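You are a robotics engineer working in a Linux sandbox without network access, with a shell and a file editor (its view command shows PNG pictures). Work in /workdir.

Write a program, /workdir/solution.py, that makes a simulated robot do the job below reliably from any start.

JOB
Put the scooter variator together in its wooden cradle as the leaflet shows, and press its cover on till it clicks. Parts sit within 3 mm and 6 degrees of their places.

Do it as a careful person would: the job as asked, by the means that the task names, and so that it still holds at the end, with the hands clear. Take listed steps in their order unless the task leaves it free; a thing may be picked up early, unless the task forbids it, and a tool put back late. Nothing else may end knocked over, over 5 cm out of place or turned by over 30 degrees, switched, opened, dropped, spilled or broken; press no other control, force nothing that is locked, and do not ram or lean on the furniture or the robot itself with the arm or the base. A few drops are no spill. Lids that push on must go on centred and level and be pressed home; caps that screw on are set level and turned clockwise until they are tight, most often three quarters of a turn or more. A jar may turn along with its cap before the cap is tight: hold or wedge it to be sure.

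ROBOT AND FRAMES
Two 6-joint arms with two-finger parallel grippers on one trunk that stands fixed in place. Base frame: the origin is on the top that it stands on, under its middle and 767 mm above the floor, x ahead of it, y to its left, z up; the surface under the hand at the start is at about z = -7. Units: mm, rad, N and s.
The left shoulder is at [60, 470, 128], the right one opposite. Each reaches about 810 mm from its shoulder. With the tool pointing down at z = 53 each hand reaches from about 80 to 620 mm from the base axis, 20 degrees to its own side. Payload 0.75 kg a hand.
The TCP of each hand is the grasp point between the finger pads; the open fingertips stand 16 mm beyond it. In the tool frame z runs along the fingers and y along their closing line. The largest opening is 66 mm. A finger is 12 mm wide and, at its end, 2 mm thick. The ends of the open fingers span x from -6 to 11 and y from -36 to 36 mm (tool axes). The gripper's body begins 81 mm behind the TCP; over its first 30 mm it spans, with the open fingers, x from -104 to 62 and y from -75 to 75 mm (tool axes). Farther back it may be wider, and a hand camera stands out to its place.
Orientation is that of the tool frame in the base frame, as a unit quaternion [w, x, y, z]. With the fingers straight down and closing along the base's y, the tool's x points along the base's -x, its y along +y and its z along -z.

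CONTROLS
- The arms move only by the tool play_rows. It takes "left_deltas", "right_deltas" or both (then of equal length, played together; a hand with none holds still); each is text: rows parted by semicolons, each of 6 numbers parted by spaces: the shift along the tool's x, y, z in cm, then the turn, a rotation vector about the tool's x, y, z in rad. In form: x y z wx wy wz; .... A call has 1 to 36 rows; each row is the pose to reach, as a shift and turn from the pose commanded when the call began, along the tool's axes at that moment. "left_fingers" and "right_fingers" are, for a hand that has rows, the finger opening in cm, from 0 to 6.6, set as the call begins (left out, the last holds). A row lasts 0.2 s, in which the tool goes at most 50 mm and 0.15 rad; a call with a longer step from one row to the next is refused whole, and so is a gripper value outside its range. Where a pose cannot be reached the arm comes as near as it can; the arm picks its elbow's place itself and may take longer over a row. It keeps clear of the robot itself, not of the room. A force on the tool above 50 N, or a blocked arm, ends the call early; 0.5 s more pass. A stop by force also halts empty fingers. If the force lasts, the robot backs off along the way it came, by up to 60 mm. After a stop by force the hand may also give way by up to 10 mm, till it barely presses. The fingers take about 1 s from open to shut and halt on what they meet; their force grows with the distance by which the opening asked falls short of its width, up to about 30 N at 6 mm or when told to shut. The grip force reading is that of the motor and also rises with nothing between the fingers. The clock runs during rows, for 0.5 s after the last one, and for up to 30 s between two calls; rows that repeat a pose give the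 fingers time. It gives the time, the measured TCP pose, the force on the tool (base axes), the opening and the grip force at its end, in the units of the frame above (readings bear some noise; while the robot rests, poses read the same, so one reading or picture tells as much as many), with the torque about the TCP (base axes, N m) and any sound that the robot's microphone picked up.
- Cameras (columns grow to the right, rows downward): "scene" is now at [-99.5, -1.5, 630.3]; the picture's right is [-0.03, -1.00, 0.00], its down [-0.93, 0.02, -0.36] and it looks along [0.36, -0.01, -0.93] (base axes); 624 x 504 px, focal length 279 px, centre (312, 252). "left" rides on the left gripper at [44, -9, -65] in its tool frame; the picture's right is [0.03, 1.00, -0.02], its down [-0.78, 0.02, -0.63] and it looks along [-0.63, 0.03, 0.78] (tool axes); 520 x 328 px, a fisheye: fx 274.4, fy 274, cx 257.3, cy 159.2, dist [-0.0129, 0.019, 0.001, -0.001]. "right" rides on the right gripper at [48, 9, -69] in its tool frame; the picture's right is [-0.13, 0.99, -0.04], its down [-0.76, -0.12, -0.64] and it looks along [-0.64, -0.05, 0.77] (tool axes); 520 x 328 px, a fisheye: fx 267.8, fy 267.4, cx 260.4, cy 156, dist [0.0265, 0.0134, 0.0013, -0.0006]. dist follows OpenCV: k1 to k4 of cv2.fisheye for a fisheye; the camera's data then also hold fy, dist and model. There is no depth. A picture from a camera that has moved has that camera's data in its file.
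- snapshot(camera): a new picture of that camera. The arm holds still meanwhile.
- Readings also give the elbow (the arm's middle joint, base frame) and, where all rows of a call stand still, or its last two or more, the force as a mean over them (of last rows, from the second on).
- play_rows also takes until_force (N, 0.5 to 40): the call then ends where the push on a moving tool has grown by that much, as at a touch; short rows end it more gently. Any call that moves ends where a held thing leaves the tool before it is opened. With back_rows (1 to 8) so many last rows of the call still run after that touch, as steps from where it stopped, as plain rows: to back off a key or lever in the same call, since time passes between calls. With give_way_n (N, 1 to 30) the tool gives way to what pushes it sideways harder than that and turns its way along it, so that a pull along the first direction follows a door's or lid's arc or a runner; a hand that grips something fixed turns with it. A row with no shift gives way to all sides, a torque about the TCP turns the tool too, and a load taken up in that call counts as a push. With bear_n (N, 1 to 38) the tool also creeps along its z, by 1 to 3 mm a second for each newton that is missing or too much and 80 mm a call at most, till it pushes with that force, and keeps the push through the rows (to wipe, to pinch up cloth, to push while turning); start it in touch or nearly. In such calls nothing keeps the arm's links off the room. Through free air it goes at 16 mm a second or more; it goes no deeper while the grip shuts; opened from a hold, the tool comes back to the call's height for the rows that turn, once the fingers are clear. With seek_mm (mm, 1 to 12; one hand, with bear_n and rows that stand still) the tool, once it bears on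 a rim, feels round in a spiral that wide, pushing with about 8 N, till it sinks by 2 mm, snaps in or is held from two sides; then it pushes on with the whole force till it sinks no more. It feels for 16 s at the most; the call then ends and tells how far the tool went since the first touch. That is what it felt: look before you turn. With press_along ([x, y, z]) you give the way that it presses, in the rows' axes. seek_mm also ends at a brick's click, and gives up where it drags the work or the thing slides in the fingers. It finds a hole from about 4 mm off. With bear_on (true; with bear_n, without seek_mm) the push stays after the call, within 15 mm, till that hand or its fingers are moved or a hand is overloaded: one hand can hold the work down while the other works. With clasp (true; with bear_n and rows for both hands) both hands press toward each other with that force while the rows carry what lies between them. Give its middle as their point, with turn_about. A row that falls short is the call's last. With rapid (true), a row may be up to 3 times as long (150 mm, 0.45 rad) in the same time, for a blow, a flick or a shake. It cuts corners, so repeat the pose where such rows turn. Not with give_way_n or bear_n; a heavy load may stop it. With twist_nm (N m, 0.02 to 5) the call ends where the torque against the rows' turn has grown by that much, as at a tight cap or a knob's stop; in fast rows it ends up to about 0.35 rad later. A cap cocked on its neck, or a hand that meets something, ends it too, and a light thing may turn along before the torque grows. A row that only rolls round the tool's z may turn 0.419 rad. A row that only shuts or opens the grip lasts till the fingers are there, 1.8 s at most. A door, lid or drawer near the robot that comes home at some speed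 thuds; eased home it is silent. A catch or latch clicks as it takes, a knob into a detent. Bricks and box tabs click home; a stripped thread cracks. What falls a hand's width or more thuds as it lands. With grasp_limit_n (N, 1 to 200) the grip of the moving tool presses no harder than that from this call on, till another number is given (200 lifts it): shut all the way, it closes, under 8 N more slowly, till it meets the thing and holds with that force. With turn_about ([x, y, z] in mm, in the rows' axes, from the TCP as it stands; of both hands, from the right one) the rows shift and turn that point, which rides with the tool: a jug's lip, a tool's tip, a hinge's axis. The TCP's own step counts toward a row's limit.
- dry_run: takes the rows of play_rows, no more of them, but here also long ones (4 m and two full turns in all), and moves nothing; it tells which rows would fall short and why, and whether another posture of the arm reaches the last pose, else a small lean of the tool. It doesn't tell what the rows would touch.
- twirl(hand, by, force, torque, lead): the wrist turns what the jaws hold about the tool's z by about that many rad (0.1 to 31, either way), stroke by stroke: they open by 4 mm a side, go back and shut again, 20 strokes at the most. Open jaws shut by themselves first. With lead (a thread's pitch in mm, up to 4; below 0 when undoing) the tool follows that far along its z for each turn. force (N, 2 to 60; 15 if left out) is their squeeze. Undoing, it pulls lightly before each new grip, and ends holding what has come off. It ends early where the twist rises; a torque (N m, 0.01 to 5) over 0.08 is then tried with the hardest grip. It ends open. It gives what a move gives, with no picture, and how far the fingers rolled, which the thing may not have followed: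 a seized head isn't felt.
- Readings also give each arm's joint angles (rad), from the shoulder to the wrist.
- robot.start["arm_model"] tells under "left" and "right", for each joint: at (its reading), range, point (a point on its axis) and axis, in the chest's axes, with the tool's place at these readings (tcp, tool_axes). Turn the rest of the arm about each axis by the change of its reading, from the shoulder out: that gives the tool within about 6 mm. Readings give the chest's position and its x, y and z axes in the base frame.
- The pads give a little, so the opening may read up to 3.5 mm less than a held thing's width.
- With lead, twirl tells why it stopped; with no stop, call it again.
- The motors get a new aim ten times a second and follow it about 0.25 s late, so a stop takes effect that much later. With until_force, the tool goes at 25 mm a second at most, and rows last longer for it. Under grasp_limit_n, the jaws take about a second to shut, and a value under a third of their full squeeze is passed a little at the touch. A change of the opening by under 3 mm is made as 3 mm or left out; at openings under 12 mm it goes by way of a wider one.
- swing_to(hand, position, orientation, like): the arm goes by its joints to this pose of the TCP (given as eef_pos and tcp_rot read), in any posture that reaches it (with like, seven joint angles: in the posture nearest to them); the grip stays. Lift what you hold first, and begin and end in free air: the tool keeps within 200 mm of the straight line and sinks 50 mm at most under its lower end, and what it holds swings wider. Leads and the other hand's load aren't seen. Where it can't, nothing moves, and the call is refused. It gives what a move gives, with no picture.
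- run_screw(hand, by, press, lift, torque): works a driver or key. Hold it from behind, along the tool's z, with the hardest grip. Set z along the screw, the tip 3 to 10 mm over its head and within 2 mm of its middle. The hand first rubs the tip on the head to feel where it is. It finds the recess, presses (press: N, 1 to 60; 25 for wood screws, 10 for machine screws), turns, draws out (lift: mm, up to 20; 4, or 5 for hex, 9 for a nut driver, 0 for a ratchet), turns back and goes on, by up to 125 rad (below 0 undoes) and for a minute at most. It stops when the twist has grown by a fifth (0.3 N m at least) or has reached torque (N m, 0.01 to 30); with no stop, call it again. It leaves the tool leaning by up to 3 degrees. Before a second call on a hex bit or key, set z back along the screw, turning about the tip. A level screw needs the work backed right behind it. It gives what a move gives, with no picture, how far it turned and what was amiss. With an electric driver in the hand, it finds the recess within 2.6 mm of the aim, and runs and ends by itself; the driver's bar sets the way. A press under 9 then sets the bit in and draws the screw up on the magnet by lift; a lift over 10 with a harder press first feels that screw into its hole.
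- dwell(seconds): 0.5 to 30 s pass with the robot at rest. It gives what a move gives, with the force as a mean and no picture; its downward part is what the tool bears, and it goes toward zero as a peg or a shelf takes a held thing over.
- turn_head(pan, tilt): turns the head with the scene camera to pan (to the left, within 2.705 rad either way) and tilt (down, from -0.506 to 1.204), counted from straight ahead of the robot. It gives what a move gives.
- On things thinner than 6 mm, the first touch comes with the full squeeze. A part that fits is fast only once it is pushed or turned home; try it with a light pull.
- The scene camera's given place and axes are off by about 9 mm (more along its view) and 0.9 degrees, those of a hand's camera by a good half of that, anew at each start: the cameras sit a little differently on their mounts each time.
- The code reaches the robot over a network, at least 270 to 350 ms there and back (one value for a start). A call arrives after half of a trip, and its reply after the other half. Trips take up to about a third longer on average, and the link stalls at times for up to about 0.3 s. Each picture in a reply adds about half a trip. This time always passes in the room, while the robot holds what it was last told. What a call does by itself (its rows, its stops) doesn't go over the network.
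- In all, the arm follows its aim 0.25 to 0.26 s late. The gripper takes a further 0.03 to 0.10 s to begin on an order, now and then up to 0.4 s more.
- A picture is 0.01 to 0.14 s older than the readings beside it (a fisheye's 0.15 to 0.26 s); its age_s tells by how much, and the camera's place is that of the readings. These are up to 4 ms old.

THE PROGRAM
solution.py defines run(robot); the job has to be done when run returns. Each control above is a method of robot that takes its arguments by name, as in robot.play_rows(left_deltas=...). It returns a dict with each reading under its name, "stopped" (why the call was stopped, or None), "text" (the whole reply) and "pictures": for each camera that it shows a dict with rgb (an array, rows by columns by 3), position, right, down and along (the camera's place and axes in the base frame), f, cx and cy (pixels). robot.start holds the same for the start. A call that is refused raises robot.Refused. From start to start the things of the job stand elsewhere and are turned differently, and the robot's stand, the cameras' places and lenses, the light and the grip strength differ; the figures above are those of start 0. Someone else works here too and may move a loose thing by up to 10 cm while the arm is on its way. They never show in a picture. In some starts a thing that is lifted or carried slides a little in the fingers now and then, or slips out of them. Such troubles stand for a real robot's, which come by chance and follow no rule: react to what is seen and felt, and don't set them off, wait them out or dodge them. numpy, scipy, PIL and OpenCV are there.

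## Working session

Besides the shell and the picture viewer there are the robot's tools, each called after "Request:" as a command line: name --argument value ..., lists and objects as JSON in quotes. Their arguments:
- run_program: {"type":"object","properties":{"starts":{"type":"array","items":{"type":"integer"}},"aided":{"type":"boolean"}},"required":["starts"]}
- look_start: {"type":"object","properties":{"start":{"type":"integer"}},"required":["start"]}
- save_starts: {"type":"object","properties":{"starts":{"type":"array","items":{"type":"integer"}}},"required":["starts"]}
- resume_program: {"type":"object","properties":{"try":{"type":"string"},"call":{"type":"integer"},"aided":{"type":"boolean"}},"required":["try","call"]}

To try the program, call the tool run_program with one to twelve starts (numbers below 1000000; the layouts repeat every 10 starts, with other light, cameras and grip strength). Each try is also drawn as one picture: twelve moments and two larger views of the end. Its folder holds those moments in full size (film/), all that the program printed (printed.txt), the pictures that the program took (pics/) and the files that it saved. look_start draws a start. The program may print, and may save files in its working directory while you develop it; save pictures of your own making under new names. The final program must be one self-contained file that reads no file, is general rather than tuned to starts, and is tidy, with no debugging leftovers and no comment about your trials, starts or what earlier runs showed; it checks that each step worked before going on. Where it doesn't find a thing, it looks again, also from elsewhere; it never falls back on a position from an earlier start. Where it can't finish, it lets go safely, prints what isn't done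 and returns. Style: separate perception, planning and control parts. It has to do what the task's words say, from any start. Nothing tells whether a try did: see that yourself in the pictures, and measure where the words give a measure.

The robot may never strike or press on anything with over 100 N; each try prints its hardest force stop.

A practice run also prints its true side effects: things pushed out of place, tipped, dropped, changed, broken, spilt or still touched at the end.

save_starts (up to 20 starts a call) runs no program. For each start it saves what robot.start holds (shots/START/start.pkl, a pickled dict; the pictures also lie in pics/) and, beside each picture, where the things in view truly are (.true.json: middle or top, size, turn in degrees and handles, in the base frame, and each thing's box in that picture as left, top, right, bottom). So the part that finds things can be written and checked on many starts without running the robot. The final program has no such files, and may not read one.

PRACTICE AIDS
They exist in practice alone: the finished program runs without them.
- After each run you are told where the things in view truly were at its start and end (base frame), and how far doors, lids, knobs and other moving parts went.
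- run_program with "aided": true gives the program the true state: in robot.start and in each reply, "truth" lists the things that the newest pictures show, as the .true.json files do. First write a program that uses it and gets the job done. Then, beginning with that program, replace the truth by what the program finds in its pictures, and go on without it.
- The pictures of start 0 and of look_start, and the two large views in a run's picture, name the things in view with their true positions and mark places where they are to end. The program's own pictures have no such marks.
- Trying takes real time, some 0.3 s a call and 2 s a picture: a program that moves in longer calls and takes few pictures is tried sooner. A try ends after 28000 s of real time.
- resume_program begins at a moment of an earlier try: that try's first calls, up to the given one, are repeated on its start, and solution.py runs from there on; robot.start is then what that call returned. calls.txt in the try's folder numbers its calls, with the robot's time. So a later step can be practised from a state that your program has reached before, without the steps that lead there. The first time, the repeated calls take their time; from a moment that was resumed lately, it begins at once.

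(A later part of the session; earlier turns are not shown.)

```bash
cd /workdir && cat src/30_calibration.py src/35_find.py src/40_assembly.py
```

```text
# ======================================================================================
# Perception: calibrating the arms and their cameras
# ======================================================================================

class Rig:
    """An arm's kinematics and camera mount, with corrections to what the robot tells of them."""
    likely_errors = np.r_[0.03, 0.01, 0.01, 0.03, 0.03, 0.03,       # zeros of the joints
                          4.0, 4.0, 4.0, 0.008, 0.008, 0.008,       # shift and turn of the camera
                          2.0, 2.0, 2.0, 0.003, 0.003,              # shift and tilt of the shoulder
                          0.005, 0.005, 0.005]                      # bending under the arm's weight

    def __init__(self, start, hand):
        self.hand, self.chain = hand, Chain(start, hand)
        self.told_mount = inverse(self.chain.start_pose) @ told_camera_pose(start["pictures"][hand])
        self.adjust(np.zeros_like(self.likely_errors))

    def adjust(self, errors, stand=np.eye(4)):
        shoulder = shift(*self.chain.shoulder)
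        self.errors = errors
        self.mount = shift(*errors[6:9]) @ self.told_mount @ turn(errors[9:12], 1.0)
        self.base = stand @ shoulder @ twist([*errors[12:17], 0]) @ inverse(shoulder)

    def offsets(self, joints):
        upper, fore, hand = np.sin(np.cumsum(joints[[1, 2, 4]]) + (0.2, 0, 0))
        shoulder, elbow, wrist = self.errors[17:] * (1.4 * upper + fore + 0.3 * hand - 1.2, fore + 0.3 * hand - 0.9, hand)
        return self.errors[:6] + (0, shoulder, elbow, 0, wrist, 0)

    def tool_pose(self, joints):
        return self.base @ self.chain.forward(joints + self.offsets(joints))

    def joints_for(self, pose):
        joints = self.chain.solve(inverse(self.base) @ pose)
        return joints - self.offsets(joints - self.errors[:6])

    def room(self, pose):
        return self.chain.room(self.joints_for(pose))


def sight_fingers(views):
    """Finds the fingers in the mean of one hand's pictures, and moves its camera mount to suit.

    Returns a function that gives the misses on the fingers' outline with the present mount.
    """
    rig, first = views[0].rig, views[0]
    picture = dict(first.picture, rgb=np.mean([view.rgb for view in views], 0).astype(np.uint8))
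    mean = View(picture, rig, first.joints, np.median([view.opening for view in views]))
    mean.clear = np.ones_like(mean.clear)
    steps = np.arange(-14, 14.1, 1.0)
    fingers = sweep([Thing(Fingers(mean.opening), mean.tool)], [mean], grid(steps, steps, steps[::2]), 2.0)[0]
    fingers = fit(fingers, [mean], (5, 5, 5, 0.01, 0.01, 0.01), (8, 6, 4, 3, 2, 1.5))
    if fingers.match < 0.5:
        raise Setback(f"the {rig.hand} camera doesn't show its fingers")
    points, pixels, normals, _ = visible_edges(fingers, mean)
    points, mount = fingers.to_own(points), inverse(fingers.pose) @ mean.camera
    rig.adjust(np.r_[rig.errors[:6], (mount - rig.told_mount)[:3, 3],
                     untwist(inverse(rig.told_mount) @ mount)[3:], rig.errors[12:]])
    return lambda: ((mean.lens.project(apply(inverse(rig.mount), points)) - pixels) * normals).sum(1)


def patch_shift(window, patch):
    """Where a patch lies in a window, from its middle; None without a good and sharp match."""
    scores = cv2.matchTemplate(window, patch, cv2.TM_CCOEFF_NORMED)
    _, best, _, (x, y) = cv2.minMaxLoc(scores)
    if best < 0.8 or min(x, y) == 0 or max(x, y) == len(scores) - 1:
        return None
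    near = scores[y - 1:y + 2, x - 1:x + 2].astype(float)
    cross = (near[2, 2] + near[0, 0] - near[0, 2] - near[2, 0]) / 4
    curve = np.array([[near[1, 0] + near[1, 2] - 2 * best, cross], [cross, near[0, 1] + near[2, 1] - 2 * best]])
    if np.linalg.eigvalsh(curve)[1] > -0.025:
        return None
    slope = (near[1, 2] - near[1, 0]) / 2, (near[2, 1] - near[0, 1]) / 2
    return (x, y) - np.linalg.solve(curve, slope) - len(scores) // 2


class Marks:
    """Stains, corners and other marks on the ground, each seen in several views."""
    half = 11

    def __init__(self, views, ground, reach, count):
        """ground is a map of points; marks are sought within reach cells, count of them a view."""
        maps = [self.flattened(view, ground) for view in views]
        wide, tracks = self.half + reach, []
        fresh = np.zeros(ground.shape[:2], np.uint8)
        fresh[wide:-wide, wide:-wide] = 1
        for own, (image, valid) in enumerate(maps):
            corners = cv2.goodFeaturesToTrack(np.tanh(image / 6), count, 0.02, self.half,
                                              mask=valid & fresh, blockSize=11)
            for x, y in [] if corners is None else corners[:, 0].astype(int):
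                patch = image[y - self.half:y + self.half + 1, x - self.half:x + self.half + 1]
                track = [(own, x, y)]
                for other, (rival, usable) in enumerate(maps):
                    if other != own and usable[y, x]:
                        step = patch_shift(rival[y - wide:y + wide + 1, x - wide:x + wide + 1], patch)
                        if step is not None and usable[round(y + step[1]), round(x + step[0])]:
                            track.append((other, x + step[0], y + step[1]))
                if len(track) >= 3:
                    tracks.append(track)
                    cv2.circle(fresh, (x, y), 4, 0, -1)
        if len(tracks) < 20:
            raise Setback("the hand cameras show too few marks to calibrate the arms")
        sightings, sizes = np.vstack(tracks), [len(track) for track in tracks]
        self.views, self.seer = views, sightings[:, 0].astype(int)
        self.mark, self.firsts = np.repeat(np.arange(len(tracks)), sizes), np.cumsum([0, *sizes[:-1]])
        points = np.stack([ndimage.map_coordinates(ground[..., k], sightings.T[:0:-1], order=1)
                           for k in range(3)], 1)
        cameras = np.array([view.camera for view in views])[self.seer]
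        self.sights = np.einsum("nij,ni->nj", cameras[:, :3, :3], points - cameras[:, :3, 3])
        self.trust = np.ones(len(points))

    def flattened(self, view, ground):
        """The view's fine detail laid on the ground, and where that is fit for matching."""
        pixels, sight = view.project(ground), view.eye - ground
        valid = (sample(view.clear, pixels) > 0.99) & (sight[..., 2] > 0.5 * length(sight))
        image = sample(blur(view.rgb.mean(2), 0.5), pixels)
        kernel = np.ones((2 * self.half + 5,) * 2)
        return blur(image, 0.8) - blur(image, 4), cv2.erode(valid.astype(np.uint8), kernel, borderValue=0)

    def triangulate(self):
        """The marks' places, how unsure their heights are, and each sighting's miss in pixels."""
        for view in self.views:
            view.place()
        cameras, focal = np.array([view.camera for view in self.views])[self.seer], self.views[0].lens.focal[0]
        eyes, rays = cameras[:, :3, 3], np.einsum("nij,nj->ni", cameras[:, :3, :3], unit(self.sights))
        pulls = np.eye(3) - rays[:, :, None] * rays[:, None]
        pulls *= ((self.trust * focal / length(self.sights)) ** 2)[:, None, None]
        spread = np.linalg.inv(np.add.reduceat(pulls, self.firsts) + 1e-12 * np.eye(3))
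        points = (spread @ np.add.reduceat(pulls @ eyes[..., None], self.firsts))[..., 0]
        return points, np.sqrt(spread[:, 2, 2] + 1), np.cross(rays, unit(points[self.mark] - eyes)) * focal


def calibrate(views, bench):
    """Finds the rigs' errors, the stand's tilt and the table's height, such that all views agree."""
    rigs = list(dict.fromkeys(view.rig for view in views))
    finger_misses = [sight_fingers([view for view in views if view.rig is rig]) for rig in rigs]
    state = np.r_[np.hstack([rig.errors / Rig.likely_errors for rig in rigs]), 0, 0, bench.table]

    def adopt(state):
        for rig, errors in zip(rigs, state[:-3].reshape(len(rigs), -1)):
            rig.adjust(errors * Rig.likely_errors, turn((*state[-3:-1], 0), 0.01))
        for view in views:
            view.place()
        bench.table = state[-1]

    def misses(state, marks, on_table, noise):
        adopt(state)
        points, _, sighted = marks.triangulate()
        return np.r_[(sighted * marks.trust[:, None]).ravel(), (points[:, 2] - bench.table) * on_table,
                     np.hstack([miss() for miss in finger_misses]) * 0.7, state[:-1] * noise]

    for cell, reach, count, noises in ((1.6, 24, 25, (8, 4, 2, 1)), (0.9, 6, 40, (1, 0.5, 0.3)),
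                                       (0.7, 3, 60, (0.3, 0.25, 0.25))):
        adopt(state)
        marks = Marks(views, bench.ground(cell), reach, count)
        for noise in noises:
            for _ in range(3):
                points, unsure, sighted = marks.triangulate()
                marks.trust = 1 / np.hypot(1, length(sighted) / noise)
            rise = (points[:, 2] - bench.table) / unsure
            terms = marks, (bench.off_board(points) > 15) / unsure / (1 + (rise / noise / 1.5) ** 2), noise
            now = misses(state, *terms)
            slopes = [(misses(state + nudge, *terms) - now) * 1000 for nudge in np.eye(len(state)) / 1000]
            state = state - np.linalg.lstsq(np.transpose(slopes), now, rcond=None)[0]
            adopt(state)
    if np.median(length(marks.triangulate()[2])) > 1.0:
        raise Setback("the arms could not be calibrated")


# ======================================================================================
# Perception: finding the parts
# ======================================================================================

def overhead(views, points):
    """Colours and edge field of the views merged on a map; what lies at its points comes out sharp."""
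    colours, edges = (np.zeros((*points.shape[:2], depth), np.float32) for depth in (3, 2))
    total = 1e-6
    for view in views:
        pixels, sight = view.project(points), view.eye - points
        weight = np.clip(unit(sight)[..., 2] - 0.4, 0, 1) * (200 / length(sight)) ** 4
        weight = np.float32(weight * (sample(view.clear, pixels) > 0.99))[..., None]
        image = sample(view.evened, pixels)
        colours += weight * image
        edges += weight * edge_field(*gradients(image, 0.6), 2.5 * view.grain)
        total = total + weight
    return colours / total, edges / (total + 0.03)


def roundness(edges, radius, width):
    """For each cell of an edge field, the share of a circle round it that runs along edges."""
    steps = np.arange(-int(radius + 2 * width), int(radius + 2 * width) + 1)
    spokes = grid(steps, steps)[:, ::-1]
    band = np.exp(-0.5 * ((length(spokes) - radius) / width) ** 2)
    kernels = (doubled(unit(spokes)).T * band / band.sum()).reshape(2, len(steps), len(steps))
    return sum(cv2.filter2D(edges[..., k], -1, kernels[k]) for k in (0, 1))


def peaks(score, points, floor, spacing):
    """The points at which a map's score is highest within spacing cells, best first."""
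    found = (score > floor) & (score == cv2.dilate(score, disc(spacing)))
    return points[found][np.argsort(-score[found])]


def likely_spots(shape, scale, colours, edges, points):
    """Points of a merged map that have the shape's girth and, for small parts, its colour."""
    cell = length(points[1, 0, :2] - points[0, 0, :2])
    score = np.maximum(roundness(edges, shape.girth * scale / cell, (1 + shape.girth / 40) / cell), 0)
    if shape is ROLLER:
        yellow = blur(shape.tint(colours), 3 / cell)
        score *= np.clip(cv2.morphologyEx(yellow, cv2.MORPH_TOPHAT, disc(round(15 / cell))) / 90, 0, 1) ** 2
    if shape is SLIDE:
        white = blur(shape.tint(colours), 0.8)
        lighter = np.minimum(white - 2.0 * cv2.medianBlur(np.uint8(white / 2), round(14 / cell) * 2 + 1),
                             cv2.morphologyEx(white, cv2.MORPH_TOPHAT, disc(round(10 / cell))))
        angular = blur(length(edges), 4 / cell) - length(blur(edges, 4 / cell)) / 2
        score = angular * np.sqrt(blur(np.maximum(lighter, 0), 3.5 / cell) / 100)
    return peaks(score, points, 0.12, round(shape.girth / cell))


def best_views(views, point, blockers, count=4):
    """Near views of a point, from different sides."""
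    def hidden(view):
        sight = point + np.outer(np.arange(10, 120, 3), unit(view.eye - point))
        return any(body.contains(sight).any() for body in blockers)

    def appeal(view):
        novelty = min([0.7, *(angle_between(view.eye - point, other.eye - point) for other in chosen)])
        return (0.4 + novelty) / length(view.eye - point) ** 2

    chosen, rest = [], [view for view in views if view.shows(point) and unit(view.eye - point)[2] > 0.35
                        and not hidden(view)]
    while rest and len(chosen) < count:
        chosen.append(rest.pop(np.argmax([appeal(view) for view in rest])))
    return chosen


def locate(shape, scale, ground, views, blockers=(), radius=6.5):
    """The way of resting near a point on the ground that the views bear out best."""
    guesses = [Thing(shape, pose_of(rest[:3, :3], ground + scale * rest[:3, 3]), scale) for rest in shape.rests]
    rivals = []
    for guess in sweep(guesses, views, level_offsets(radius, 1.5), 1.0, blockers):
        if len(rivals) < 6 and all(length(untwist(inverse(rival.pose) @ guess.pose)[3:]) > 0.6 for rival in rivals):
            rivals.append(guess)
    fits = [fit(guess, views, (3, 3, 2, 0.02, 0.02, 0.2), (3, 2, 1.5, 1.5), blockers) for guess in rivals]
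    return max(fits, key=lambda thing: thing.evidence)


FOUND = 0.36        # the least match that counts as seeing a part
SURE = 0.5          # the same in views from close by
MAP_HEIGHT = 13.5   # all parts have their widest outline at about this height


def find_board(views, height):
    """The blue patch whose outline comes closest to a rectangle of the board's size."""
    cell, best = 2.0, None
    plane = grid(np.arange(-100, 700, cell), np.arange(-600, 600, cell), [height]).reshape(-1, int(1200 / cell), 3)
    blueness = blur(np.log1p(overhead(views, plane)[0]) @ np.float32([-2, 0, 2]), 1.0)
    for threshold in np.arange(-0.2, 1.0, 0.04):
        mask = cv2.morphologyEx(np.uint8(blueness > threshold), cv2.MORPH_OPEN, disc(1))
        for outline in cv2.findContours(mask, cv2.RETR_EXTERNAL, cv2.CHAIN_APPROX_SIMPLE)[0]:
            if cv2.contourArea(outline) * cell ** 2 < BOARD.half_x * BOARD.half_y:
                continue
            corners = cv2.boxPoints(cv2.minAreaRect(outline))[:, ::-1] * cell + plane[0, 0, :2]
            short, long = sorted(np.diff(corners[:3], axis=0), key=length)
            scales = np.array([length(short) / BOARD.half_x, length(long) / BOARD.half_y]) / 2
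            filled = cv2.contourArea(cv2.convexHull(outline)) * cell ** 2 / length(short) / length(long)
            match = 1 - np.abs(np.log(scales)).sum() - 3 * (1 - filled)
            if match > (best.match if best else 0.65):
                pose = shift(*corners.mean(0), height) @ turn(Z, wrap(heading(short), np.pi))
                best = Thing(BOARD, pose, scales[1], match)
    return best


def measure_board(bench, views):
    """Finds the exact place of the board, and from its size that of the parts."""
    rough = find_board(views, bench.table + BOARD.thickness) or bench.board
    fits = [fit(Thing(BOARD, rough.pose, rough.scale + more), views, (5, 5, 1, 0, 0, 0.02, 0.03), (8, 6, 4, 3, 2, 1.5))
            for more in (0, 0.015, 0.03)]
    board = max(fits, key=lambda board: board.match)
    if board.match < FOUND:
        raise Setback("the parts board was not found")
    return board


def find_pulley(bench, views):
    points = bench.ground(1.25, bench.board.position) + MAP_HEIGHT * Z
    for spot in likely_spots(PULLEY, bench.board.scale, *overhead(views, points), points)[:3]:
        seeing = best_views(views, spot, (), 10)
        pulley = locate(PULLEY, bench.board.scale, spot - MAP_HEIGHT * Z, seeing[:5])
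        if pulley.match > FOUND:
            return fit(pulley, seeing, (2, 2, 2, 0.005, 0.005, 0.05, 0.003))
    raise Setback("the pulley was not found")


def take_stock(bench, views, middle=None):
    """Strikes out the loose parts that have gone, and adds those that have turned up."""
    points = bench.ground(1.25, middle) + MAP_HEIGHT * Z
    merged, scale = overhead(views, points), bench.pulley.scale
    for part in list(bench.loose):
        seeing = best_views(views, part.position, bench.others(part))
        if len(seeing) > 1 and not bench.on_pulley(part) and (middle is None or length((part.position - middle)[:2]) < 70):
            if fit(part, seeing, (1, 1, 1, 0.01, 0.01, 0.05), (3, 2, 1.5), bench.others(part)).match < FOUND:
                bench.loose.remove(part)
    for shape in (COVER, PLATE, ROLLER, SLIDE):
        tries = bench.missing(shape) + 8
        for spot in likely_spots(shape, scale, *merged, points):
            if bench.missing(shape) < 1 or not tries:
                break
            near = [part for part in bench.parts if part.distance(spot) < 70]
            if bench.distance(spot[None])[0] > 2 and (seeing := best_views(views, spot, near)):
                tries -= 1
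                part = locate(shape, scale, spot - MAP_HEIGHT * Z, seeing, near)
                LOG('   cand',shape.name,spot,len(seeing),round(part.match,2))
                if part.match > (FOUND if len(seeing) > 1 else SURE):
                    bench.loose.append(part)
                    if shape is PLATE and part.position[2] > bench.board.position[2] + 5:
                        bench.stands = [Thing(STAND, part.pose, scale)]


# ======================================================================================
# Perception: the assembly and the part in the fingers
# ======================================================================================

def track_pulley(bench, views):
    """Takes in how the pulley has turned in its cradle, and how the board has moved with all on it."""
    old = bench.pulley
    moved = sweep([old], views, level_offsets(20, 1.5), 1.5, bench.fitted)[0]
    guesses = [old.at(moved.pose @ turn(Z, angle * DEG)) for angle in range(-24, 25, 2)]
    guess = sweep(guesses, views, level_offsets(1.5, 0.75), 1.0, bench.fitted)[0]
    inside = [part.at(guess.pose @ inverse(old.pose) @ part.pose) for part in bench.fitted]
    pulley = fit(guess, views, (1, 1, 0.5, 0.002, 0.002, 0.03), blockers=inside)
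    LOG('  track',untwist(inverse(old.pose)@pulley.pose)*K6,'%.2f'%pulley.match)
    if pulley.match < FOUND:
        raise Setback("the pulley is no longer where it was")
    way = (pulley.position - old.position)[:2]
    if length(way) > 2.5:
        board = bench.board.at(shift(*way) @ bench.board.pose)
        bench.move_board(fit(board, views, (0.1, 0.1, 0, 0, 0, 0.03), (8, 6, 4, 3, 2, 1.5)))
    bench.move_pulley(pulley)


def sits(part, seat):
    """Whether a part is well within what its seat allows."""
    miss = inverse(seat) @ part.pose
    if part.shape is ROLLER:
        angle = np.arccos(min(1.0, abs(miss[1, 1])))
    elif part.shape is COVER:
        angle = angle_between(miss[:3, 2], Z)
    else:
        angle = min(length(untwist(miss @ twin)[3:]) for twin in part.shape.twins)
    return length(miss[:2, 3]) < 2.4 and miss[2, 3] < part.shape.play[0] and angle < part.shape.play[1] * DEG


def track_cover(bench, views):
    """Whether the cover lies on the pulley; once it is down, it shows where the hidden pulley is."""
    bench.fitted = [part for part in bench.fitted if part.shape is not COVER]
    seat = bench.free_seats(COVER)[0]
    guess = sweep([Thing(COVER, seat, bench.pulley.scale)], views, level_offsets(20, 1.5), 1.5)[0]
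    cover = fit(guess, views, (2, 2, 2, 0.05, 0.05, 0), (8, 6, 4, 3, 2, 1.5))
    way = shift(*(cover.position - seat[:3, 3])[:2])
    if cover.match > SURE and sits(cover, way @ seat):
        bench.move_pulley(bench.pulley.at(way @ bench.pulley.pose))
    return cover.match > SURE


def find_stray(bench, shape, views):
    """The best guess at a part that lies askew in or on the pulley."""
    steps, scale = np.arange(-63, 64, 1.5), bench.pulley.scale
    points = bench.pulley.to_base(grid(steps, steps, np.arange(-9, 20, 1.5)))
    points = points[sum(view.shows(points) for view in views) > 1]
    score = sum(sample(blur(shape.tint(view.evened), 6) * view.clear, view.project(points)) for view in views)
    score /= sum(view.shows(points) for view in views)
    taken, fits = [part.position for part in bench.parts if part.shape is shape], []
    for _ in range(3):
        for spot in taken:
            score[length(points - spot) < 12] = -np.inf
        taken.append(points[score.argmax()])
        guesses = [Thing(shape, shift(*taken[-1]) @ tumble, scale) for tumble in shape.tumbles]
        for guess in sweep(guesses, views, grid(*[np.arange(-4, 4.1, 2)] * 3), 2.0)[:12]:
            fits.append(fit(guess, views, (3, 3, 3, 0.3, 0.3, 0.3), (6, 5, 4, 3, 2, 1.5, 1.5), bench.others(guess)))
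        if max(part.match for part in fits) > SURE:
            break
    return max(fits, key=lambda part: part.evidence)


def check_seats(bench, shape, views):
    """Takes in which seats hold a part of this shape; those that sit badly count as loose."""
    bench.fitted = [part for part in bench.fitted if part.shape is not shape]
    bench.loose = [part for part in bench.loose if part.shape is not shape or not bench.on_pulley(part)]
    under, seats = [bench.pulley, *bench.fitted], bench.free_seats(shape)

    def take_in(part):
        LOG('    seen',REL(bench.pulley,part),'%.2f'%part.match,any(sits(part,seat) for seat in seats)) if part.match>0.4 else 0
        if part.match > SURE:
            (bench.fitted if any(sits(part, seat) for seat in seats) else bench.loose).append(part)
        return part.match > SURE

    for seat in seats:
        take_in(fit(Thing(shape, seat, bench.pulley.scale), views, (1.5, 1.5, 1, 0.02, 0.02, 0.06), blockers=under))
    while shape.count > 1 and bench.missing(shape) > 0 and take_in(find_stray(bench, shape, views)):
        pass


def sight_load(load, view):
    """The held part as the hand's camera shows it; load is where it was last, in the tool frame."""
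    return fit(load.at(view.tool @ load.pose), [view], (1, 0.3, 0.5, 0.02, 0.1, 0.03), axes=view.tool[:3, :3])
```

```bash
cd /workdir && cat dev/build.sh dev/resume.sh dev/sum.sh dev/hooks.py dev/lib.py dev/ed.py dev/show.py dev/det.py; ls runs | sed 's/_start.*//' | uniq -c; df -h /workdir | tail -1
```

```text
#!/bin/bash
# build.sh [main file] : dev build with hooks
cd /workdir; cat src/*.py "$@" dev/hooks.py > solution.py
#!/bin/bash
# resume.sh RUN CALL [x.py]: dev build that starts from a checkpoint
cd /workdir; r=$1; n=$2; shift 2; dev/build.sh "$@"; echo "_N=$n;_STATE='$(base64 -w0 runs/$r/ck/$n.pkl)'" >> solution.py
#!/bin/bash
# sum.sh RUNPREFIX : notable events per try
cd /workdir; for d in runs/$1*; do echo "== $d $(grep prepared $d/log.txt|cut -d' ' -f3-) $(tail -1 $d/log.txt)"; python3 - $d/log.txt <<'P'
import sys,re
last=None;seen={};prev=''
for l in open(sys.argv[1]):
    l=l.rstrip();k=None
    if re.search('SETB|REFU|Trace|Error|looked round|stray|slipped|!!',l): k=l
    if 'snap' in l: k=l[:12]+' snap after '+prev.split(']')[-2][-22:]
    m=re.search(r'down left (\S+)',l)
    if m and float(m[1])>1: k=l
    m=re.search(r'held \[([^]]*)\] \[([^]]*)\] (\S+)',l)
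    if m and (max(abs(float(x)) for x in m[1].split())>0.8 or max(abs(float(x)) for x in m[2].split())>3 or float(m[3])<.45): k=l
    if 'seen' in l and 'False' in l: k=l
    if 'burden' in l: k=l
    if k:
        key=re.sub(r'[-\d. ]+','',k);seen[key]=seen.get(key,0)+1
        if seen[key]<4: print(k[:150])
    prev=l
P
done

# ---------------------------------------------------------------- dev hooks
import pickle as _pk, time as _tm, traceback as _tb, os as _os, sys as _sys
np.set_printoptions(precision=2,suppress=True,linewidth=190)
cv2.setNumThreads(1)
_LOG=[None];_R=[None]
def LOG(*a):
    if _LOG[0] is None: _LOG[0]=open('log.txt','a',buffering=1)
    r=_R[0];print('[%d %.0f]'%(r.n,r.t) if r else '',*a,file=_LOG[0])
class _Rec:
    def __init__(s,robot):
        s._r=robot;s.start=robot.start;s.Refused=robot.Refused;s.n=0;s.t=0;s.truth=robot.start.get('truth')
        s.f=open('log.pkl','wb') if type(robot).__name__!='Replay' else None;s.put(('start',{},robot.start));_R[0]=s
    def put(s,x):
        if s.f: _pk.dump(x,s.f);s.f.flush()
    def __getattr__(s,name):
        def call(**k):
            try: r=getattr(s._r,name)(**k)
            except s.Refused as e: s.put((name,k,str(e)));s.n+=1;LOG('REFUSED',name,e);raise
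            s.n+=1;s.t=r.get('time_s',s.t);s.put((name,k,r))
            if r.get('truth'): s.truth=r['truth']
            odd=[l for l in r['text'].split('\n') if l and not l.startswith(('time_s','left_','right_','chest','head pan','left joints','right joints','stops so far'))]
            if name!='snapshot' and (r.get('stopped') or odd): LOG('!!',name,r.get('stopped'),odd)
            return r
        return call
K6=np.repeat([1,1/DEG],3)
_SH={s.name:s for s in (PULLEY,ROLLER,PLATE,SLIDE,COVER)}
def SHOW(tag,view,*things):
    _os.makedirs('show',exist_ok=True);t=things[0];u=view.project(t.position);half=max(55,(t.shape.girth+10)*275/length(view.eye-t.position));s=200/half
    M=np.array([[s,0,200-s*u[0]],[0,s,200-s*u[1]]]);im=cv2.warpAffine(view.rgb[...,::-1].copy(),M,(400,400),flags=cv2.INTER_CUBIC)
    for th,col in zip(things[:2],((0,0,255),(0,255,0))):
        for p in visible_edges(th,view,[o for o in things if o is not th])[1][::2 if th.shape is SLIDE else 1]:
            q=M@[p[0],p[1],1];cv2.circle(im,(int(q[0]*16),int(q[1]*16)),14,col,-1,cv2.LINE_AA,4)
    cv2.putText(im,'%d %s'%(_R[0].n,tag),(3,15),0,.5,(0,255,255),1);cv2.imwrite('show/%04d_%s.jpg'%(_R[0].n,tag),im)
def REL(pulley,part):
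    p=inverse(pulley.pose)@part.pose;a=heading(p[:3,3])
    return 'r %.2f a %.1f z %.2f yaw %.1f tilt %.1f'%(length(p[:2,3])/pulley.scale,a/DEG,p[2,3]/pulley.scale,(heading(p[:,1])/DEG-90),np.arcsin(p[2,1] if part.shape is ROLLER else length(p[:2,2]))/DEG)
def TRUTH(name):
    T=_R[0].truth or [];P=[t for t in T if 'pulley' in t['name']]
    if P: _R[0].pulley=P[0]
    P=vars(_R[0]).get('pulley');out='truth'
    for t in T if P else ():
        d=np.subtract(t.get('centre',(0,0,0)),P['centre'])
        if name in t['name'] and length(d[:2])<50: out+=' (r%.1f a%.0f z%.0f y%.0f t%s)'%(length(d[:2]),wrap(heading(d)/DEG-P['yaw']-30,360),d[2]-9.5,wrap(t['yaw']-P['yaw']-30,360),t.get('tilt'))
    return out+(' pyaw %s'%P['yaw'] if P else '')
def DESCRIBE(m):
    if m is None: return None
    f=lambda p:'yaw %.0f pitch %.0f room %.2f'%(heading(p[:,1])/DEG-90,np.arcsin(p[2,0])/DEG,m.rig.room(p))
    return '%s %s -> %s w %.1f/%.1f'%(m.rig.hand,f(m.grasp),f(m.goal@inverse(m.part.pose)@m.grasp),m.width,m.opening)
def _enc(x):
    if isinstance(x,Thing): return ('T',getattr(x.shape,'name','board' if x.shape is BOARD else None),x.shape.bulk,x.pose,x.scale,x.match)
    return [_enc(y) for y in x] if isinstance(x,list) else x
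def _dec(x):
    if isinstance(x,tuple) and x[0]=='T': return Thing(dict(_SH,board=BOARD).get(x[1]) or Shape(*x[2]),*x[3:])
    return [_dec(y) for y in x] if isinstance(x,list) else x
def CHECKPOINT(job):
    r=_R[0];_os.makedirs('ck',exist_ok=True)
    d=dict(start={k:(v if k!='pictures' else {h:dict(p,rgb=p['rgb'][:2,:2]) for h,p in v.items()}) for k,v in r.start.items()},hand=job.arm.hand,counts=(job.surveys,job.setbacks),bench={k:_enc(v) for k,v in vars(job.bench).items()},
        arms={h:({k:_enc(v) for k,v in vars(a).items() if k not in('robot','rig','chain')},{k:vars(a.rig)[k] for k in('errors','mount','base')}) for h,a in job.arms.items()})
    _pk.dump(d,open('ck/%d.pkl'%r.n,'wb'));LOG('CHECKPOINT')
def RESUME(robot):
    d=globals().get('_STATE')
    if not d: return Job(robot)
    import base64;d=_pk.loads(base64.b64decode(d));robot.start=d['start'];robot.n=globals()['_N'];job=Job(robot)
    job.bench=Bench.__new__(Bench);vars(job.bench).update({k:_dec(v) for k,v in d['bench'].items()});job.arm=job.arms[d['hand']];job.surveys,job.setbacks=d.get('counts',(1,0));vars(job.bench).setdefault('stands',[])
    for h,(a,g) in d['arms'].items(): vars(job.arms[h]).update({k:_dec(v) for k,v in a.items()});vars(job.arms[h].rig).update(g)
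    return job
_run=run
def run(robot):
    t=_tm.process_time()
    try: _run(_Rec(robot))
    except Exception:
        LOG(_tb.format_exc());print('EXC',_tb.format_exc()[-300:])
    LOG('end; cpu',round(_tm.process_time()-t))
import glob,pickle,time,sys,json,os
sys.path.insert(0,'/workdir/dev')
for _f in sorted(glob.glob('/workdir/src/*.py')): exec(compile(open(_f).read(),_f,'exec'))
np.set_printoptions(precision=2,suppress=True,linewidth=190)
cv2.setNumThreads(1)
from mont import *
def truth_of(s):
    T={}
    for f in glob.glob(f'/workdir/shots/{s}/pics/*.true.json'):
        d=json.load(open(f));d=d if isinstance(d,list) else d.get('things',d)
        for t in d:T[(t['name'],tuple(t.get('centre',t.get('top',()))))]=t
    return list(T.values())
def calls(run):
    f=open(run+'/log.pkl','rb');L=[]
    try:
        while 1:L.append(pickle.load(f))
    except Exception: return L
RUNS=['007_start20','011_start21','011_start23','011_start24','011_start26','011_start28']
def survey(r,cal=True):
    V,st=pickle.load(open(f'/workdir/runs/{r}/survey.pkl','rb'))
    rigs={h:Rig(st,h) for h in HANDS}
    bench=Bench(find_board([View(st['pictures']['scene'])],5),[g.chain.shoulder for g in rigs.values()])
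    if cal:
        e,bench.table=pickle.load(open(f'/workdir/runs/{r}/cal.pkl','rb'))
        for h in HANDS: vars(rigs[h]).update(e[h])
    return [View(p,rigs[h],j,o) for h,p,j,o in V],bench,rigs,st
RUNS+=['012_start%d'%s for s in (31,32,33,34,35,36,38,39,50,53,60)]
def named(st,n): return [t for t in st['truth'] if n in t['name']]
def par(f,items):
    import multiprocessing as mp
    with mp.get_context('fork').Pool(2) as p: return p.map(f,items,1)

def save_cal(path,rigs,bench): pickle.dump(({h:{k:vars(rigs[h])[k] for k in ('errors','mount','base')} for h in HANDS},bench.table),open(path,'wb'))
def LOG(*a): pass
def align(things,st):
    """rigid transform own frame -> truth frame from the things"""
    A=[];B=[]
    for t in things:
        c=t.to_base((0,0,{PULLEY:-9.5,COVER:14.35,PLATE:5.75}.get(t.shape,0)));TT=np.array([x['centre'] for x in named(st,t.shape.name)])
        if len(TT) and length(c-TT).min()<9: A.append(c);B.append(TT[length(c-TT).argmin()])
    A=np.array(A);B=np.array(B);R=Rotation.align_vectors(B-B.mean(0),A-A.mean(0))[0].as_matrix()
    T=pose_of(R,B.mean(0)-R@A.mean(0));return T,apply(T,A)-B
_h=open('/workdir/dev/hooks.py').read();exec(_h[_h.index('K6='):_h.index('def SHOW')]+_h[_h.index('def REL'):_h.index('def TRUTH')]+_h[_h.index('def DESCRIBE'):_h.index('def CHECKPOINT')])
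def SHOW(*a): pass
class _Bot:
    def __init__(s,st): s.start=st
def job_at(run,n=None):
    """Job rebuilt from the last checkpoint at or before call n"""
    ns=sorted(int(f[:-4]) for f in os.listdir(f'/workdir/runs/{run}/ck'));k=max([k for k in ns if n is None or k<=n] or ns[:1])
    d=pickle.load(open(f'/workdir/runs/{run}/ck/{k}.pkl','rb'));job=Job(_Bot(d['start']))
    job.bench=Bench.__new__(Bench);vars(job.bench).update({k:_dec(v) for k,v in d['bench'].items()});job.arm=job.arms[d['hand']];vars(job.bench).setdefault('stands',[])
    for h,(a,g) in d['arms'].items(): vars(job.arms[h]).update({k:_dec(v) for k,v in a.items()});vars(job.arms[h].rig).update(g)
    return job
def replay(run,job=None):
    """{call: (name,args,reply,{hand:joints},view)}"""
    L=calls('/workdir/runs/'+run);job=job or job_at(run);out={};n0=len(open(f'/workdir/runs/{run}/calls.txt').readlines())-len(L)+1
    arms={h:Arm(job.robot,h) for h in HANDS}
    for i,(name,k,r) in enumerate(L):
        v=None
        if isinstance(r,str): continue
        if name=='snapshot':
            h=k['camera']
            if h in HANDS: v=View(r['pictures'][h],job.arms[h].rig,arms[h].joints,arms[h].opening)
        else:
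            for a in arms.values(): a.read(r)
        out[n0+i]=(name,k,r,{h:a.joints for h,a in arms.items()},v)
    return out
def sub(f,a,b):
    f='/workdir/src/'+[x for x in __import__('os').listdir('/workdir/src') if x.startswith(f)][0] if f[:2].isdigit() else f
    s=open(f).read();assert s.count(a)==1,(f,a,s.count(a));open(f,'w').write(s.replace(a,b))
def between(f,a,b,new):
    """replace from the start of a up to the start of b (None = end)"""
    f='/workdir/src/'+[x for x in __import__('os').listdir('/workdir/src') if x.startswith(f)][0] if f[:2].isdigit() else f
    s=open(f).read();assert s.count(a)==1,(f,a,s.count(a));i=s.index(a);j=s.index(b,i+1) if b else len(s);open(f,'w').write(s[:i]+new+s[j:])
import sys,glob,cv2
sys.path.insert(0,'/workdir/dev')
from mont import mont
# show.py RUN [pattern] [cols] [size] [from] [to]
a=sys.argv[1:]+[None]*5
fs=[f for r in sorted(glob.glob('/workdir/runs/%s*'%a[0])) for f in sorted(f for p in (a[1] or '').split(',') for f in glob.glob(r+'/show/*%s*'%p))]
fs=[f for f in fs if int(a[4] or 0)<=int(f.split('/')[-1][:4])<=int(a[5] or 9999)]
s=int(a[3] or 300);ims=[]
for f in fs:
    im=cv2.resize(cv2.imread(f),(s,s),interpolation=cv2.INTER_AREA);cv2.putText(im,f.split('/')[-3][9:],(3,s-5),0,.45,(0,255,255),1);ims.append(im)
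cv2.imwrite('/tmp/a.png',mont(ims,int(a[2] or 4)));print(len(fs))
from lib import *
def face(t): k=np.abs(t.pose[2,:3]).argmax();return '+-'[int(t.pose[2,k]<0)]+'xyz'[k]
def f(r):
    views,bench,rigs,st=survey(r);t0=time.time()
    measure_board(bench,views);bench.pulley=find_pulley(bench,views);t1=time.time();take_stock(bench,views);t2=time.time()
    T,E=align(bench.parts,st);b=named(st,'board')[0]
    out='%s t%.0f+%.0f n%d sc %.3f/%.3f m%.2f byaw %.1f bz %.1f m%.2f maxerr %s'%(r[-2:],t1-t0,t2-t1,len(bench.parts),bench.pulley.scale,b['size'][0]/534,bench.pulley.match,heading((T@bench.board.pose)[:,0])/DEG-b['yaw']-90,bench.board.position[2]-bench.table,bench.board.match,np.abs(E).max(0).round(1))
    out+=' '+' '.join('%s %.2f'%(face(t),t.match) for t in bench.loose if t.shape is SLIDE)
    pickle.dump([(t.shape.name,t.pose,t.scale) for t in bench.parts],open(f'runs/{r}/found.pkl','wb'))
    ims=[]
    if 0 and os.path.exists(f'runs/{r}/close.pkl'):
        out+=' | close'
        for n,p,V in pickle.load(open(f'runs/{r}/close.pkl','rb')):
            if n!='slide piece':continue
            V=[View(p,rigs[h],j,o) for h,p,j,o in V];t=min(bench.loose,key=lambda t:length(t.position-p))
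            q=t.position.copy();q[2]=bench.level(q);u=locate(SLIDE,t.scale,q,V,bench.others(t))
            out+=' %s %.2f(%.0f/%.0f) %.1f'%(face(u),u.match,u.evidence,u.second,length(u.position-t.position))
            if face(u)!='+z' or u.match<.6: ims+=[crop(v,u.position,14,150,[visible_edges(u,v)[1][::2]],1.6,r[-2:]+face(u)) for v in V]
    return out,ims
R=par(f,RUNS);print('\n'.join(o for o,i in R))
      1 002
      1 003
      1 004
      3 005
      1 006
      1 007
      1 008
      3 009
      2 010
      6 011
     12 012
      2 013
      1 014
      1 015
      1 016
      1 017
      1 018
      3 019
      1 020
      4 021
      1 022
     10 023
      1 024
      1 025
      1 026
      1 027
      1 028
      1 029
      1 030
      1 031
      1 032
      1 033
/dev/vda        252G  5.5G   76G   7% /
```

```bash
cd /workdir && cat runs/033*/log.txt | cut -c1-150 | head -60; cat dev/x6.py | head -60; grep -v creep runs/023_start71/log.txt | cut -c1-170 | sed -n 20,75p
```

```text
[201 358]   hover [ 0.14 -0.18 -0.07  0.    0.03 -1.35] 0.80
[203 362]       creep [ 0.29  0.1  15.49] sink 3.5 [1.6, -0.9, 3.0]
[204 363]       creep [ 0.06 -0.12 10.9 ] sink 3.6 [0.2, -0.4, 4.0]
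[205 364]       creep [ 0.24 -0.11  8.6 ] sink 3.0 [0.8, -0.1, 3.1]
[206 365]       creep [ 0.01 -0.31  5.12] sink 3.7 [0.4, -0.8, 2.7]
[207 366]       creep [ 0.3  -0.35  1.46] sink 3.7 [-0.6, -0.9, 3.3]
[208 367]       creep [-0.67 -0.27  0.13] sink 1.4 [0.9, -0.8, 2.3]
[209 368]   grip -1.3 [ 0.72 -0.11  1.03  0.18 -0.03  0.23]
[210 368] start [ -0.13 162.91  10.22] [-0. -0.] [0.4, -0.3, 3.9] [-0.05, 0.05, 0.06] 16.3 [[176, 13, 19], [183, 13, 19], [239, 12], [223, 12]]
[212 371] hang [ -2.11 164.41  12.61] [0.01 0.01] [2.1, -5.2, -14.9] [-0.18, -0.23, 0.07] 16.3 [[176, 15, 20], [183, 15, 20], [240, 14], [224, 14]]
[214 402] r0.3 [ -2.4  164.92  12.64] [0.01 0.01] [2.2, -3.4, -13.4] [-0.15, -0.13, 0.16] 16.3 [[177, 15, 20], [184, 15, 19], [240, 14], [224, 14]]
[216 433] r-0.3 [ -2.33 164.92  12.71] [0.01 0.01] [3.4, -3.1, -14.3] [-0.17, -0.1, 0.19] 16.3 [[177, 14, 20], [184, 15, 19], [240, 13], [224, 13]]
[218 465] r0.3 [ -2.22 164.99  12.77] [0.01 0.01] [1.7, -3.2, -13.1] [-0.13, -0.11, 0.15] 16.3 [[177, 13, 19], [184, 16, 19], [240, 12], [224, 12]]
[220 496] r-0.3 [ -1.04 162.91  18.22] [ 0. -0.] [1.0, -0.5, -5.3] [-0.14, -0.05, 0.03] 16.3 [[177, 13, 19], [182, 21, 20], [240, 12], [224, 12]]
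[222 498] lifted [ -0.45 161.8   29.52] [ 0.   -0.01] [0.0, -0.2, -4.4] [-0.13, -0.1, -0.03] 16.3 [[177, 13, 19], [181, 32, 19], [240, 12], [224, 12]]
[225 506]       creep [-0.15 -0.77 17.75] sink 3.5 [0.6, -0.3, 2.9]
[226 507]       creep [ 0.55 -0.73 14.27] sink 3.6 [-0.7, -0.2, 3.2]
[227 508]       creep [ 0.26 -0.27 11.53] sink 3.6 [0.0, -0.7, 2.5]
[228 509]       creep [-0.66 -0.21  6.82] sink 4.1 [0.2, -2.1, 3.3]
[229 510]       creep [ 0.15 -0.18  3.44] sink 3.3 [0.1, -1.0, 3.8]
[230 511]       creep [ 0.33 -0.28  3.1 ] sink 3.4 [-2.1, 3.2, 14.6]
[233 515] !! play_rows stopped in row 3 (left hand): the held thing left the tool; the commanded pose is now the measured one ['stopped in row 3 (left
[234 516] SETBACK the left arm stopped: stopped in row 3 (left hand): the held thing left the tool; the commanded pose is now the measured one
[238 524]   hover [ 1.81  1.65 -0.11 -0.    0.    0.11] 0.81
[240 527]       creep [-0.3   0.19 13.98] sink 3.5 [0.9, -0.8, 3.3]
[241 528]       creep [ 0.03 -0.54 10.57] sink 3.9 [1.0, -0.1, 2.5]
[242 529]       creep [ 0.35 -0.69  6.44] sink 3.9 [-0.3, -1.4, 3.4]
[243 530]       creep [-0.17 -0.67  2.56] sink 3.5 [0.2, -1.3, 3.7]
[244 531]       creep [ 0.19 -0.62 -0.12] sink 2.7 [0.8, -0.7, 3.1]
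[245 532]   grip -1.3 [ 0.63  0.12  0.68 -0.08  0.28  0.19]
[246 532] start [-59.47 164.61   9.87] [ 0. -0.] [-0.5, 0.1, 3.7] [0.11, -0.06, -0.02] 16.3 [[177, 13, 19], [182, 13, 23], [240, 12], [225, 12]]
[248 534] hang [-59.66 165.98  13.11] [0.01 0.  ] [2.3, -4.3, -14.1] [-0.13, -0.22, 0.04] 16.3 [[178, 17, 19], [183, 17, 23], [242, 16], [226, 15]]
[251 549] r0.3 [-59.29 164.53  11.  ] [0.01 0.3 ] [-1.8, 4.7, -7.5] [-0.18, -0.12, 0.09] 16.2 [[177, 14, 22], [184, 14, 23], [242, 12], [226, 12]]
[256 577] r-0.3 [-59.88 169.29  11.58] [ 0.01 -0.28] [4.1, -8.1, -11.3] [0.24, 0.09, -0.06] 16.3 [[181, 14, 20], [184, 13, 23], [242, 12], [227, 12]]
[261 605] r0.3 [-60.36 164.35  12.7 ] [0.01 0.3 ] [-2.6, 7.0, -6.0] [-0.22, -0.06, 0.09] 16.2 [[177, 15, 22], [184, 13, 23], [242, 12], [227, 12]]
[266 634] r-0.3 [-58.57 164.97  18.44] [-0.   -0.31] [3.3, -6.5, -2.6] [0.14, 0.1, -0.08] 16.2 [[177, 21, 21], [184, 13, 23], [242, 12], [226, 12]]
[271 662] r0.3 [-59.21 162.96  14.06] [0.  0.3] [-2.9, 5.2, -0.1] [-0.17, -0.07, 0.02] 16.2 [[176, 17, 23], [184, 13, 23], [242, 12], [226, 12]]
[276 690] r-0.3 [-59.63 166.91  15.07] [ 0.  -0.3] [3.3, -5.6, -2.3] [0.15, 0.09, -0.07] 16.2 [[179, 18, 21], [184, 13, 23], [242, 12], [226, 12]]
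[278 692] lifted [-59.36 166.87  24.23] [ 0.  -0.3] [0.4, -0.4, -5.2] [-0.13, -0.11, 0.1] 16.2 [[179, 27, 20], [184, 13, 23], [242, 12], [226, 12]]
[281 700]       creep [ 0.96 -1.18 17.73] sink 3.5 [-0.9, 2.2, 1.9]
[282 701]       creep [ 2.82 -1.25 15.67] sink 4.1 [-0.1, -0.9, 3.4]
[283 702]       creep [ 2.7  -0.38 11.6 ] sink 4.5 [0.4, -1.5, 2.7]
[284 703]       creep [1.02 0.3  7.02] sink 4.5 [0.1, -0.8, 3.2]
[285 704]       creep [1.22 0.21 4.49] sink 3.9 [-0.8, -0.9, 9.4]
[286 705]       creep [ 1.46 -0.08  4.11] sink 3.8 [-2.1, 3.6, 20.7]
[292 717] end; cpu 1

def _rep(job,tag):
    arm=job.arm;r=arm.reply;v=arm.look();T=_R[0].truth
    ro=[(t['centre'][1],t['centre'][2],*(np.diff(t['foot_top_z']) if 'roller' in t['name'] else ())) for t in T if ('roller' in t['name'] or 'slide' in t['name']) and 150<t['centre'][1]<260]
    LOG(tag,job.bench.board.to_own(apply(arm.pose,arm.load.position)),arm.pose[2,:2],r['left_wrist_force'],r['left_torque'],arm.opening,[[int(x) for x in t] for t in ro])
    SHOW(tag,v,arm.load.at(arm.pose@arm.load.pose))
def _try(self,part,mode):
    arm=self.arm;b=self.bench
    move=self.planner.unwedging(part);move.grasp=shift(z=-2)@move.grasp
    self.grip(move);_rep(self,'start');arm.rise(8,3);_rep(self,'hang');up=arm.pose;f=apply(up,arm.load.position)-5.7*Z;B=b.board.pose[:3,:3];r0=0
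    for r in (.3,-.3,.3,-.3,.3,-.3):
        if mode: arm.follow([shift(*f)@turn(B[:,0],a)@shift(*-f)@up for a in np.linspace(r0,r,int(abs(r-r0)/.005))]);r0=r
        else: arm.read(self.robot.dwell(seconds=30))
        _rep(self,'r%g'%r)
        if not mode and arm.upward_force>-7: break
    arm.rise(8,3);_rep(self,'lifted')
    if arm.upward_force>-9.5: return self.lay_down(move.goal)
    arm.creep(arm.load.position,part.position);_rep(self,'down');self.let_go();b.loose.append(part)
def _asm(self):
    for mode,part in enumerate([p for p in self.bench.loose if self.bench.wedges(p)]):
        try: _try(self,part,mode)
        except Setback as e: LOG('SETBACK',e);self.let_go();self.bench.loose.append(part)
Job.assemble=_asm
[66 152]   track [-0.1   0.12  0.05 -0.05  0.02  0.02] 0.76
[69 163]   hover [ 0.01 -0.27  0.17  0.   -0.    0.46] 0.91
[77 173]   grip -0.7 [-0.06  0.15  0.87 -0.14  0.07 -0.18]
[80 182]   held [ 0.09 -0.01  0.16] [ 0.07  0.01 -0.51] 0.88 pulley [-0.15  0.38] -0.01 0.75
[91 195]   down left 0.4 r 25.26 a -29.1 z -5.70 yaw -210.2 tilt -0.3
[100 210]   track [ 0.11 -0.11 -0.07 -0.06  0.04  0.01] 0.78
[100 210]     seen r 24.84 a -30.1 z -8.71 yaw -28.6 tilt -0.6 0.65 True
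[100 210]   review 1 truth (r25.0 a90 z-8 y90 t90) pyaw -83.0
[100 210] CHECKPOINT
[100 210] insert roller [-86.44 252.34  10.55] left yaw -10 pitch -0 room 0.61 -> yaw -204 pitch -12 room 0.63 w 13.6/22.6
[102 215]   hover [ 0.29 -0.37  0.22 -0.    0.    0.31] 0.95
[110 225]   grip -0.7 [ 0.53  0.54  1.04  0.15 -0.12 -0.13]
[113 233]   held [-0.44  0.22  0.12] [ 0.25  0.   -0.06] 0.89 pulley [-0.15 -0.38] -0.02 0.79
[125 247]   down left -0.1 r 25.11 a 90.5 z -6.18 yaw -90.0 tilt -0.3
[134 263]   track [-0.28 -0.21 -0.11  0.02 -0.01  0.  ] 0.79
[134 263]     seen r 24.57 a 90.8 z -8.56 yaw 88.5 tilt 0.1 0.72 True
[134 263]     seen r 24.89 a -30.2 z -8.90 yaw -29.0 tilt -2.1 0.66 True
[134 263]   review 2 truth (r25.0 a90 z-8 y90 t90) (r24.7 a-148 z-8 y-150 t90) pyaw -83.0
[134 263] CHECKPOINT
[134 263] insert roller [-38.29 102.87  10.19] left yaw -6 pitch 8 room 0.87 -> yaw -84 pitch 8 room 0.65 w 13.6/22.6
[136 266]   hover [ 0.01 -0.16  0.15  0.   -0.06 -1.54] 0.95
[144 277]   grip -0.7 [0.3  0.52 0.54 0.2  0.02 0.03]
[147 282]   held [-0.06 -0.06 -0.18] [-0.09  0.   -0.22] 0.92 pulley [ 0.3  -0.18] -0.19 0.85
[158 296]   down left 0.1 r 25.32 a 30.7 z -5.98 yaw 29.4 tilt 0.0
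[167 311]   track [-0.12  0.1  -0.01  0.13 -0.   -0.06] 0.79
[167 311]     seen r 25.21 a 29.7 z -9.02 yaw 30.3 tilt -0.0 0.67 True
[167 311]     seen r 24.50 a 90.9 z -9.27 yaw -269.8 tilt -0.3 0.68 True
[167 311]     seen r 25.61 a -29.5 z -9.00 yaw -28.1 tilt -0.9 0.66 True
[167 311]   review 3 truth (r25.0 a90 z-8 y90 t90) (r25.2 a150 z-8 y-31 t90) (r24.7 a-148 z-8 y-149 t90) pyaw -83.0
[167 311] CHECKPOINT
[167 311] insert roller [ 19.27 103.13   9.85] left yaw -9 pitch 8 room 0.86 -> yaw -204 pitch 8 room 0.70 w 13.6/22.6
[169 316]   hover [ 0.25 -0.09  0.17  0.   -0.   -0.13] 0.95
[177 326]   grip -0.7 [-0.14  0.04  0.38  0.03 -0.16  0.02]
[180 335]   held [-0.05  0.16 -0.26] [-0.05 -0.02  0.75] 0.93 pulley [-0.27 -0.09] 0.06 0.83
[191 348]   down left 0.1 r 24.74 a -91.3 z -5.93 yaw -89.5 tilt -0.0
[200 363]   track [-0.03 -0.01  0.19 -0.   -0.01 -0.09] 0.81
[200 363]     seen r 25.22 a 30.0 z -9.40 yaw 29.2 tilt 0.7 0.66 True
[200 363]     seen r 24.43 a 91.1 z -8.75 yaw 89.0 tilt 0.8 0.75 True
[200 363]     seen r 24.52 a -91.1 z -9.04 yaw -89.5 tilt -1.7 0.75 True
[200 363]     seen r 25.43 a -29.9 z -8.93 yaw -29.7 tilt -1.8 0.68 True
[200 363]   review 4 truth (r25.0 a90 z-8 y90 t90) (r25.2 a150 z-8 y-31 t90) (r24.7 a-148 z-8 y-149 t90) (r24.2 a29 z-8 y29 t90) pyaw -83.0
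[200 363] CHECKPOINT
[200 363] insert roller [ -0.81 210.    10.6 ] left yaw 8 pitch -0 room 0.72 -> yaw -84 pitch -12 room 0.73 w 13.6/22.6
[202 368]   hover [ 0.1  -0.03  0.13 -0.    0.01  1.87] 0.92
[209 377]   grip -0.7 [ 0.11 -0.14  0.18  0.19  0.18  0.01]
[212 383]   held [-0.2  -0.1   0.24] [-0.12 -0.01  0.39] 0.86 pulley [ 0.15 -0.15] -0.03 0.87
[223 396]   down left 0.0 r 24.22 a -149.3 z -6.03 yaw -150.1 tilt -0.0
[232 410]   track [-0.05  0.   -0.14  0.03  0.01 -0.02] 0.80
[232 410]     seen r 25.14 a 29.8 z -9.03 yaw 30.9 tilt -1.0 0.68 True
[232 410]     seen r 24.48 a 90.8 z -9.01 yaw -269.7 tilt -0.5 0.67 True
[232 410]     seen r 24.17 a -149.9 z -8.47 yaw -149.5 tilt -1.2 0.68 True
[232 410]     seen r 24.60 a -90.8 z -8.85 yaw -88.1 tilt 0.3 0.71 True
[232 410]     seen r 25.54 a -29.7 z -8.85 yaw -29.3 tilt -1.2 0.67 True
[232 410]   review 5 truth (r25.0 a90 z-8 y90 t90) (r25.2 a150 z-8 y-31 t90) (r24.2 a-30 z-8 y-31 t90) (r24.7 a-148 z-8 y-149 t90) (r24.2 a29 z-8 y29 t90) pyaw -83.0
[232 410] CHECKPOINT
[232 410] insert roller [-57.57 162.23  10.27] left yaw -176 pitch 8 room 0.69 -> yaw 36 pitch 8 room 0.68 w 13.6/22.6
```

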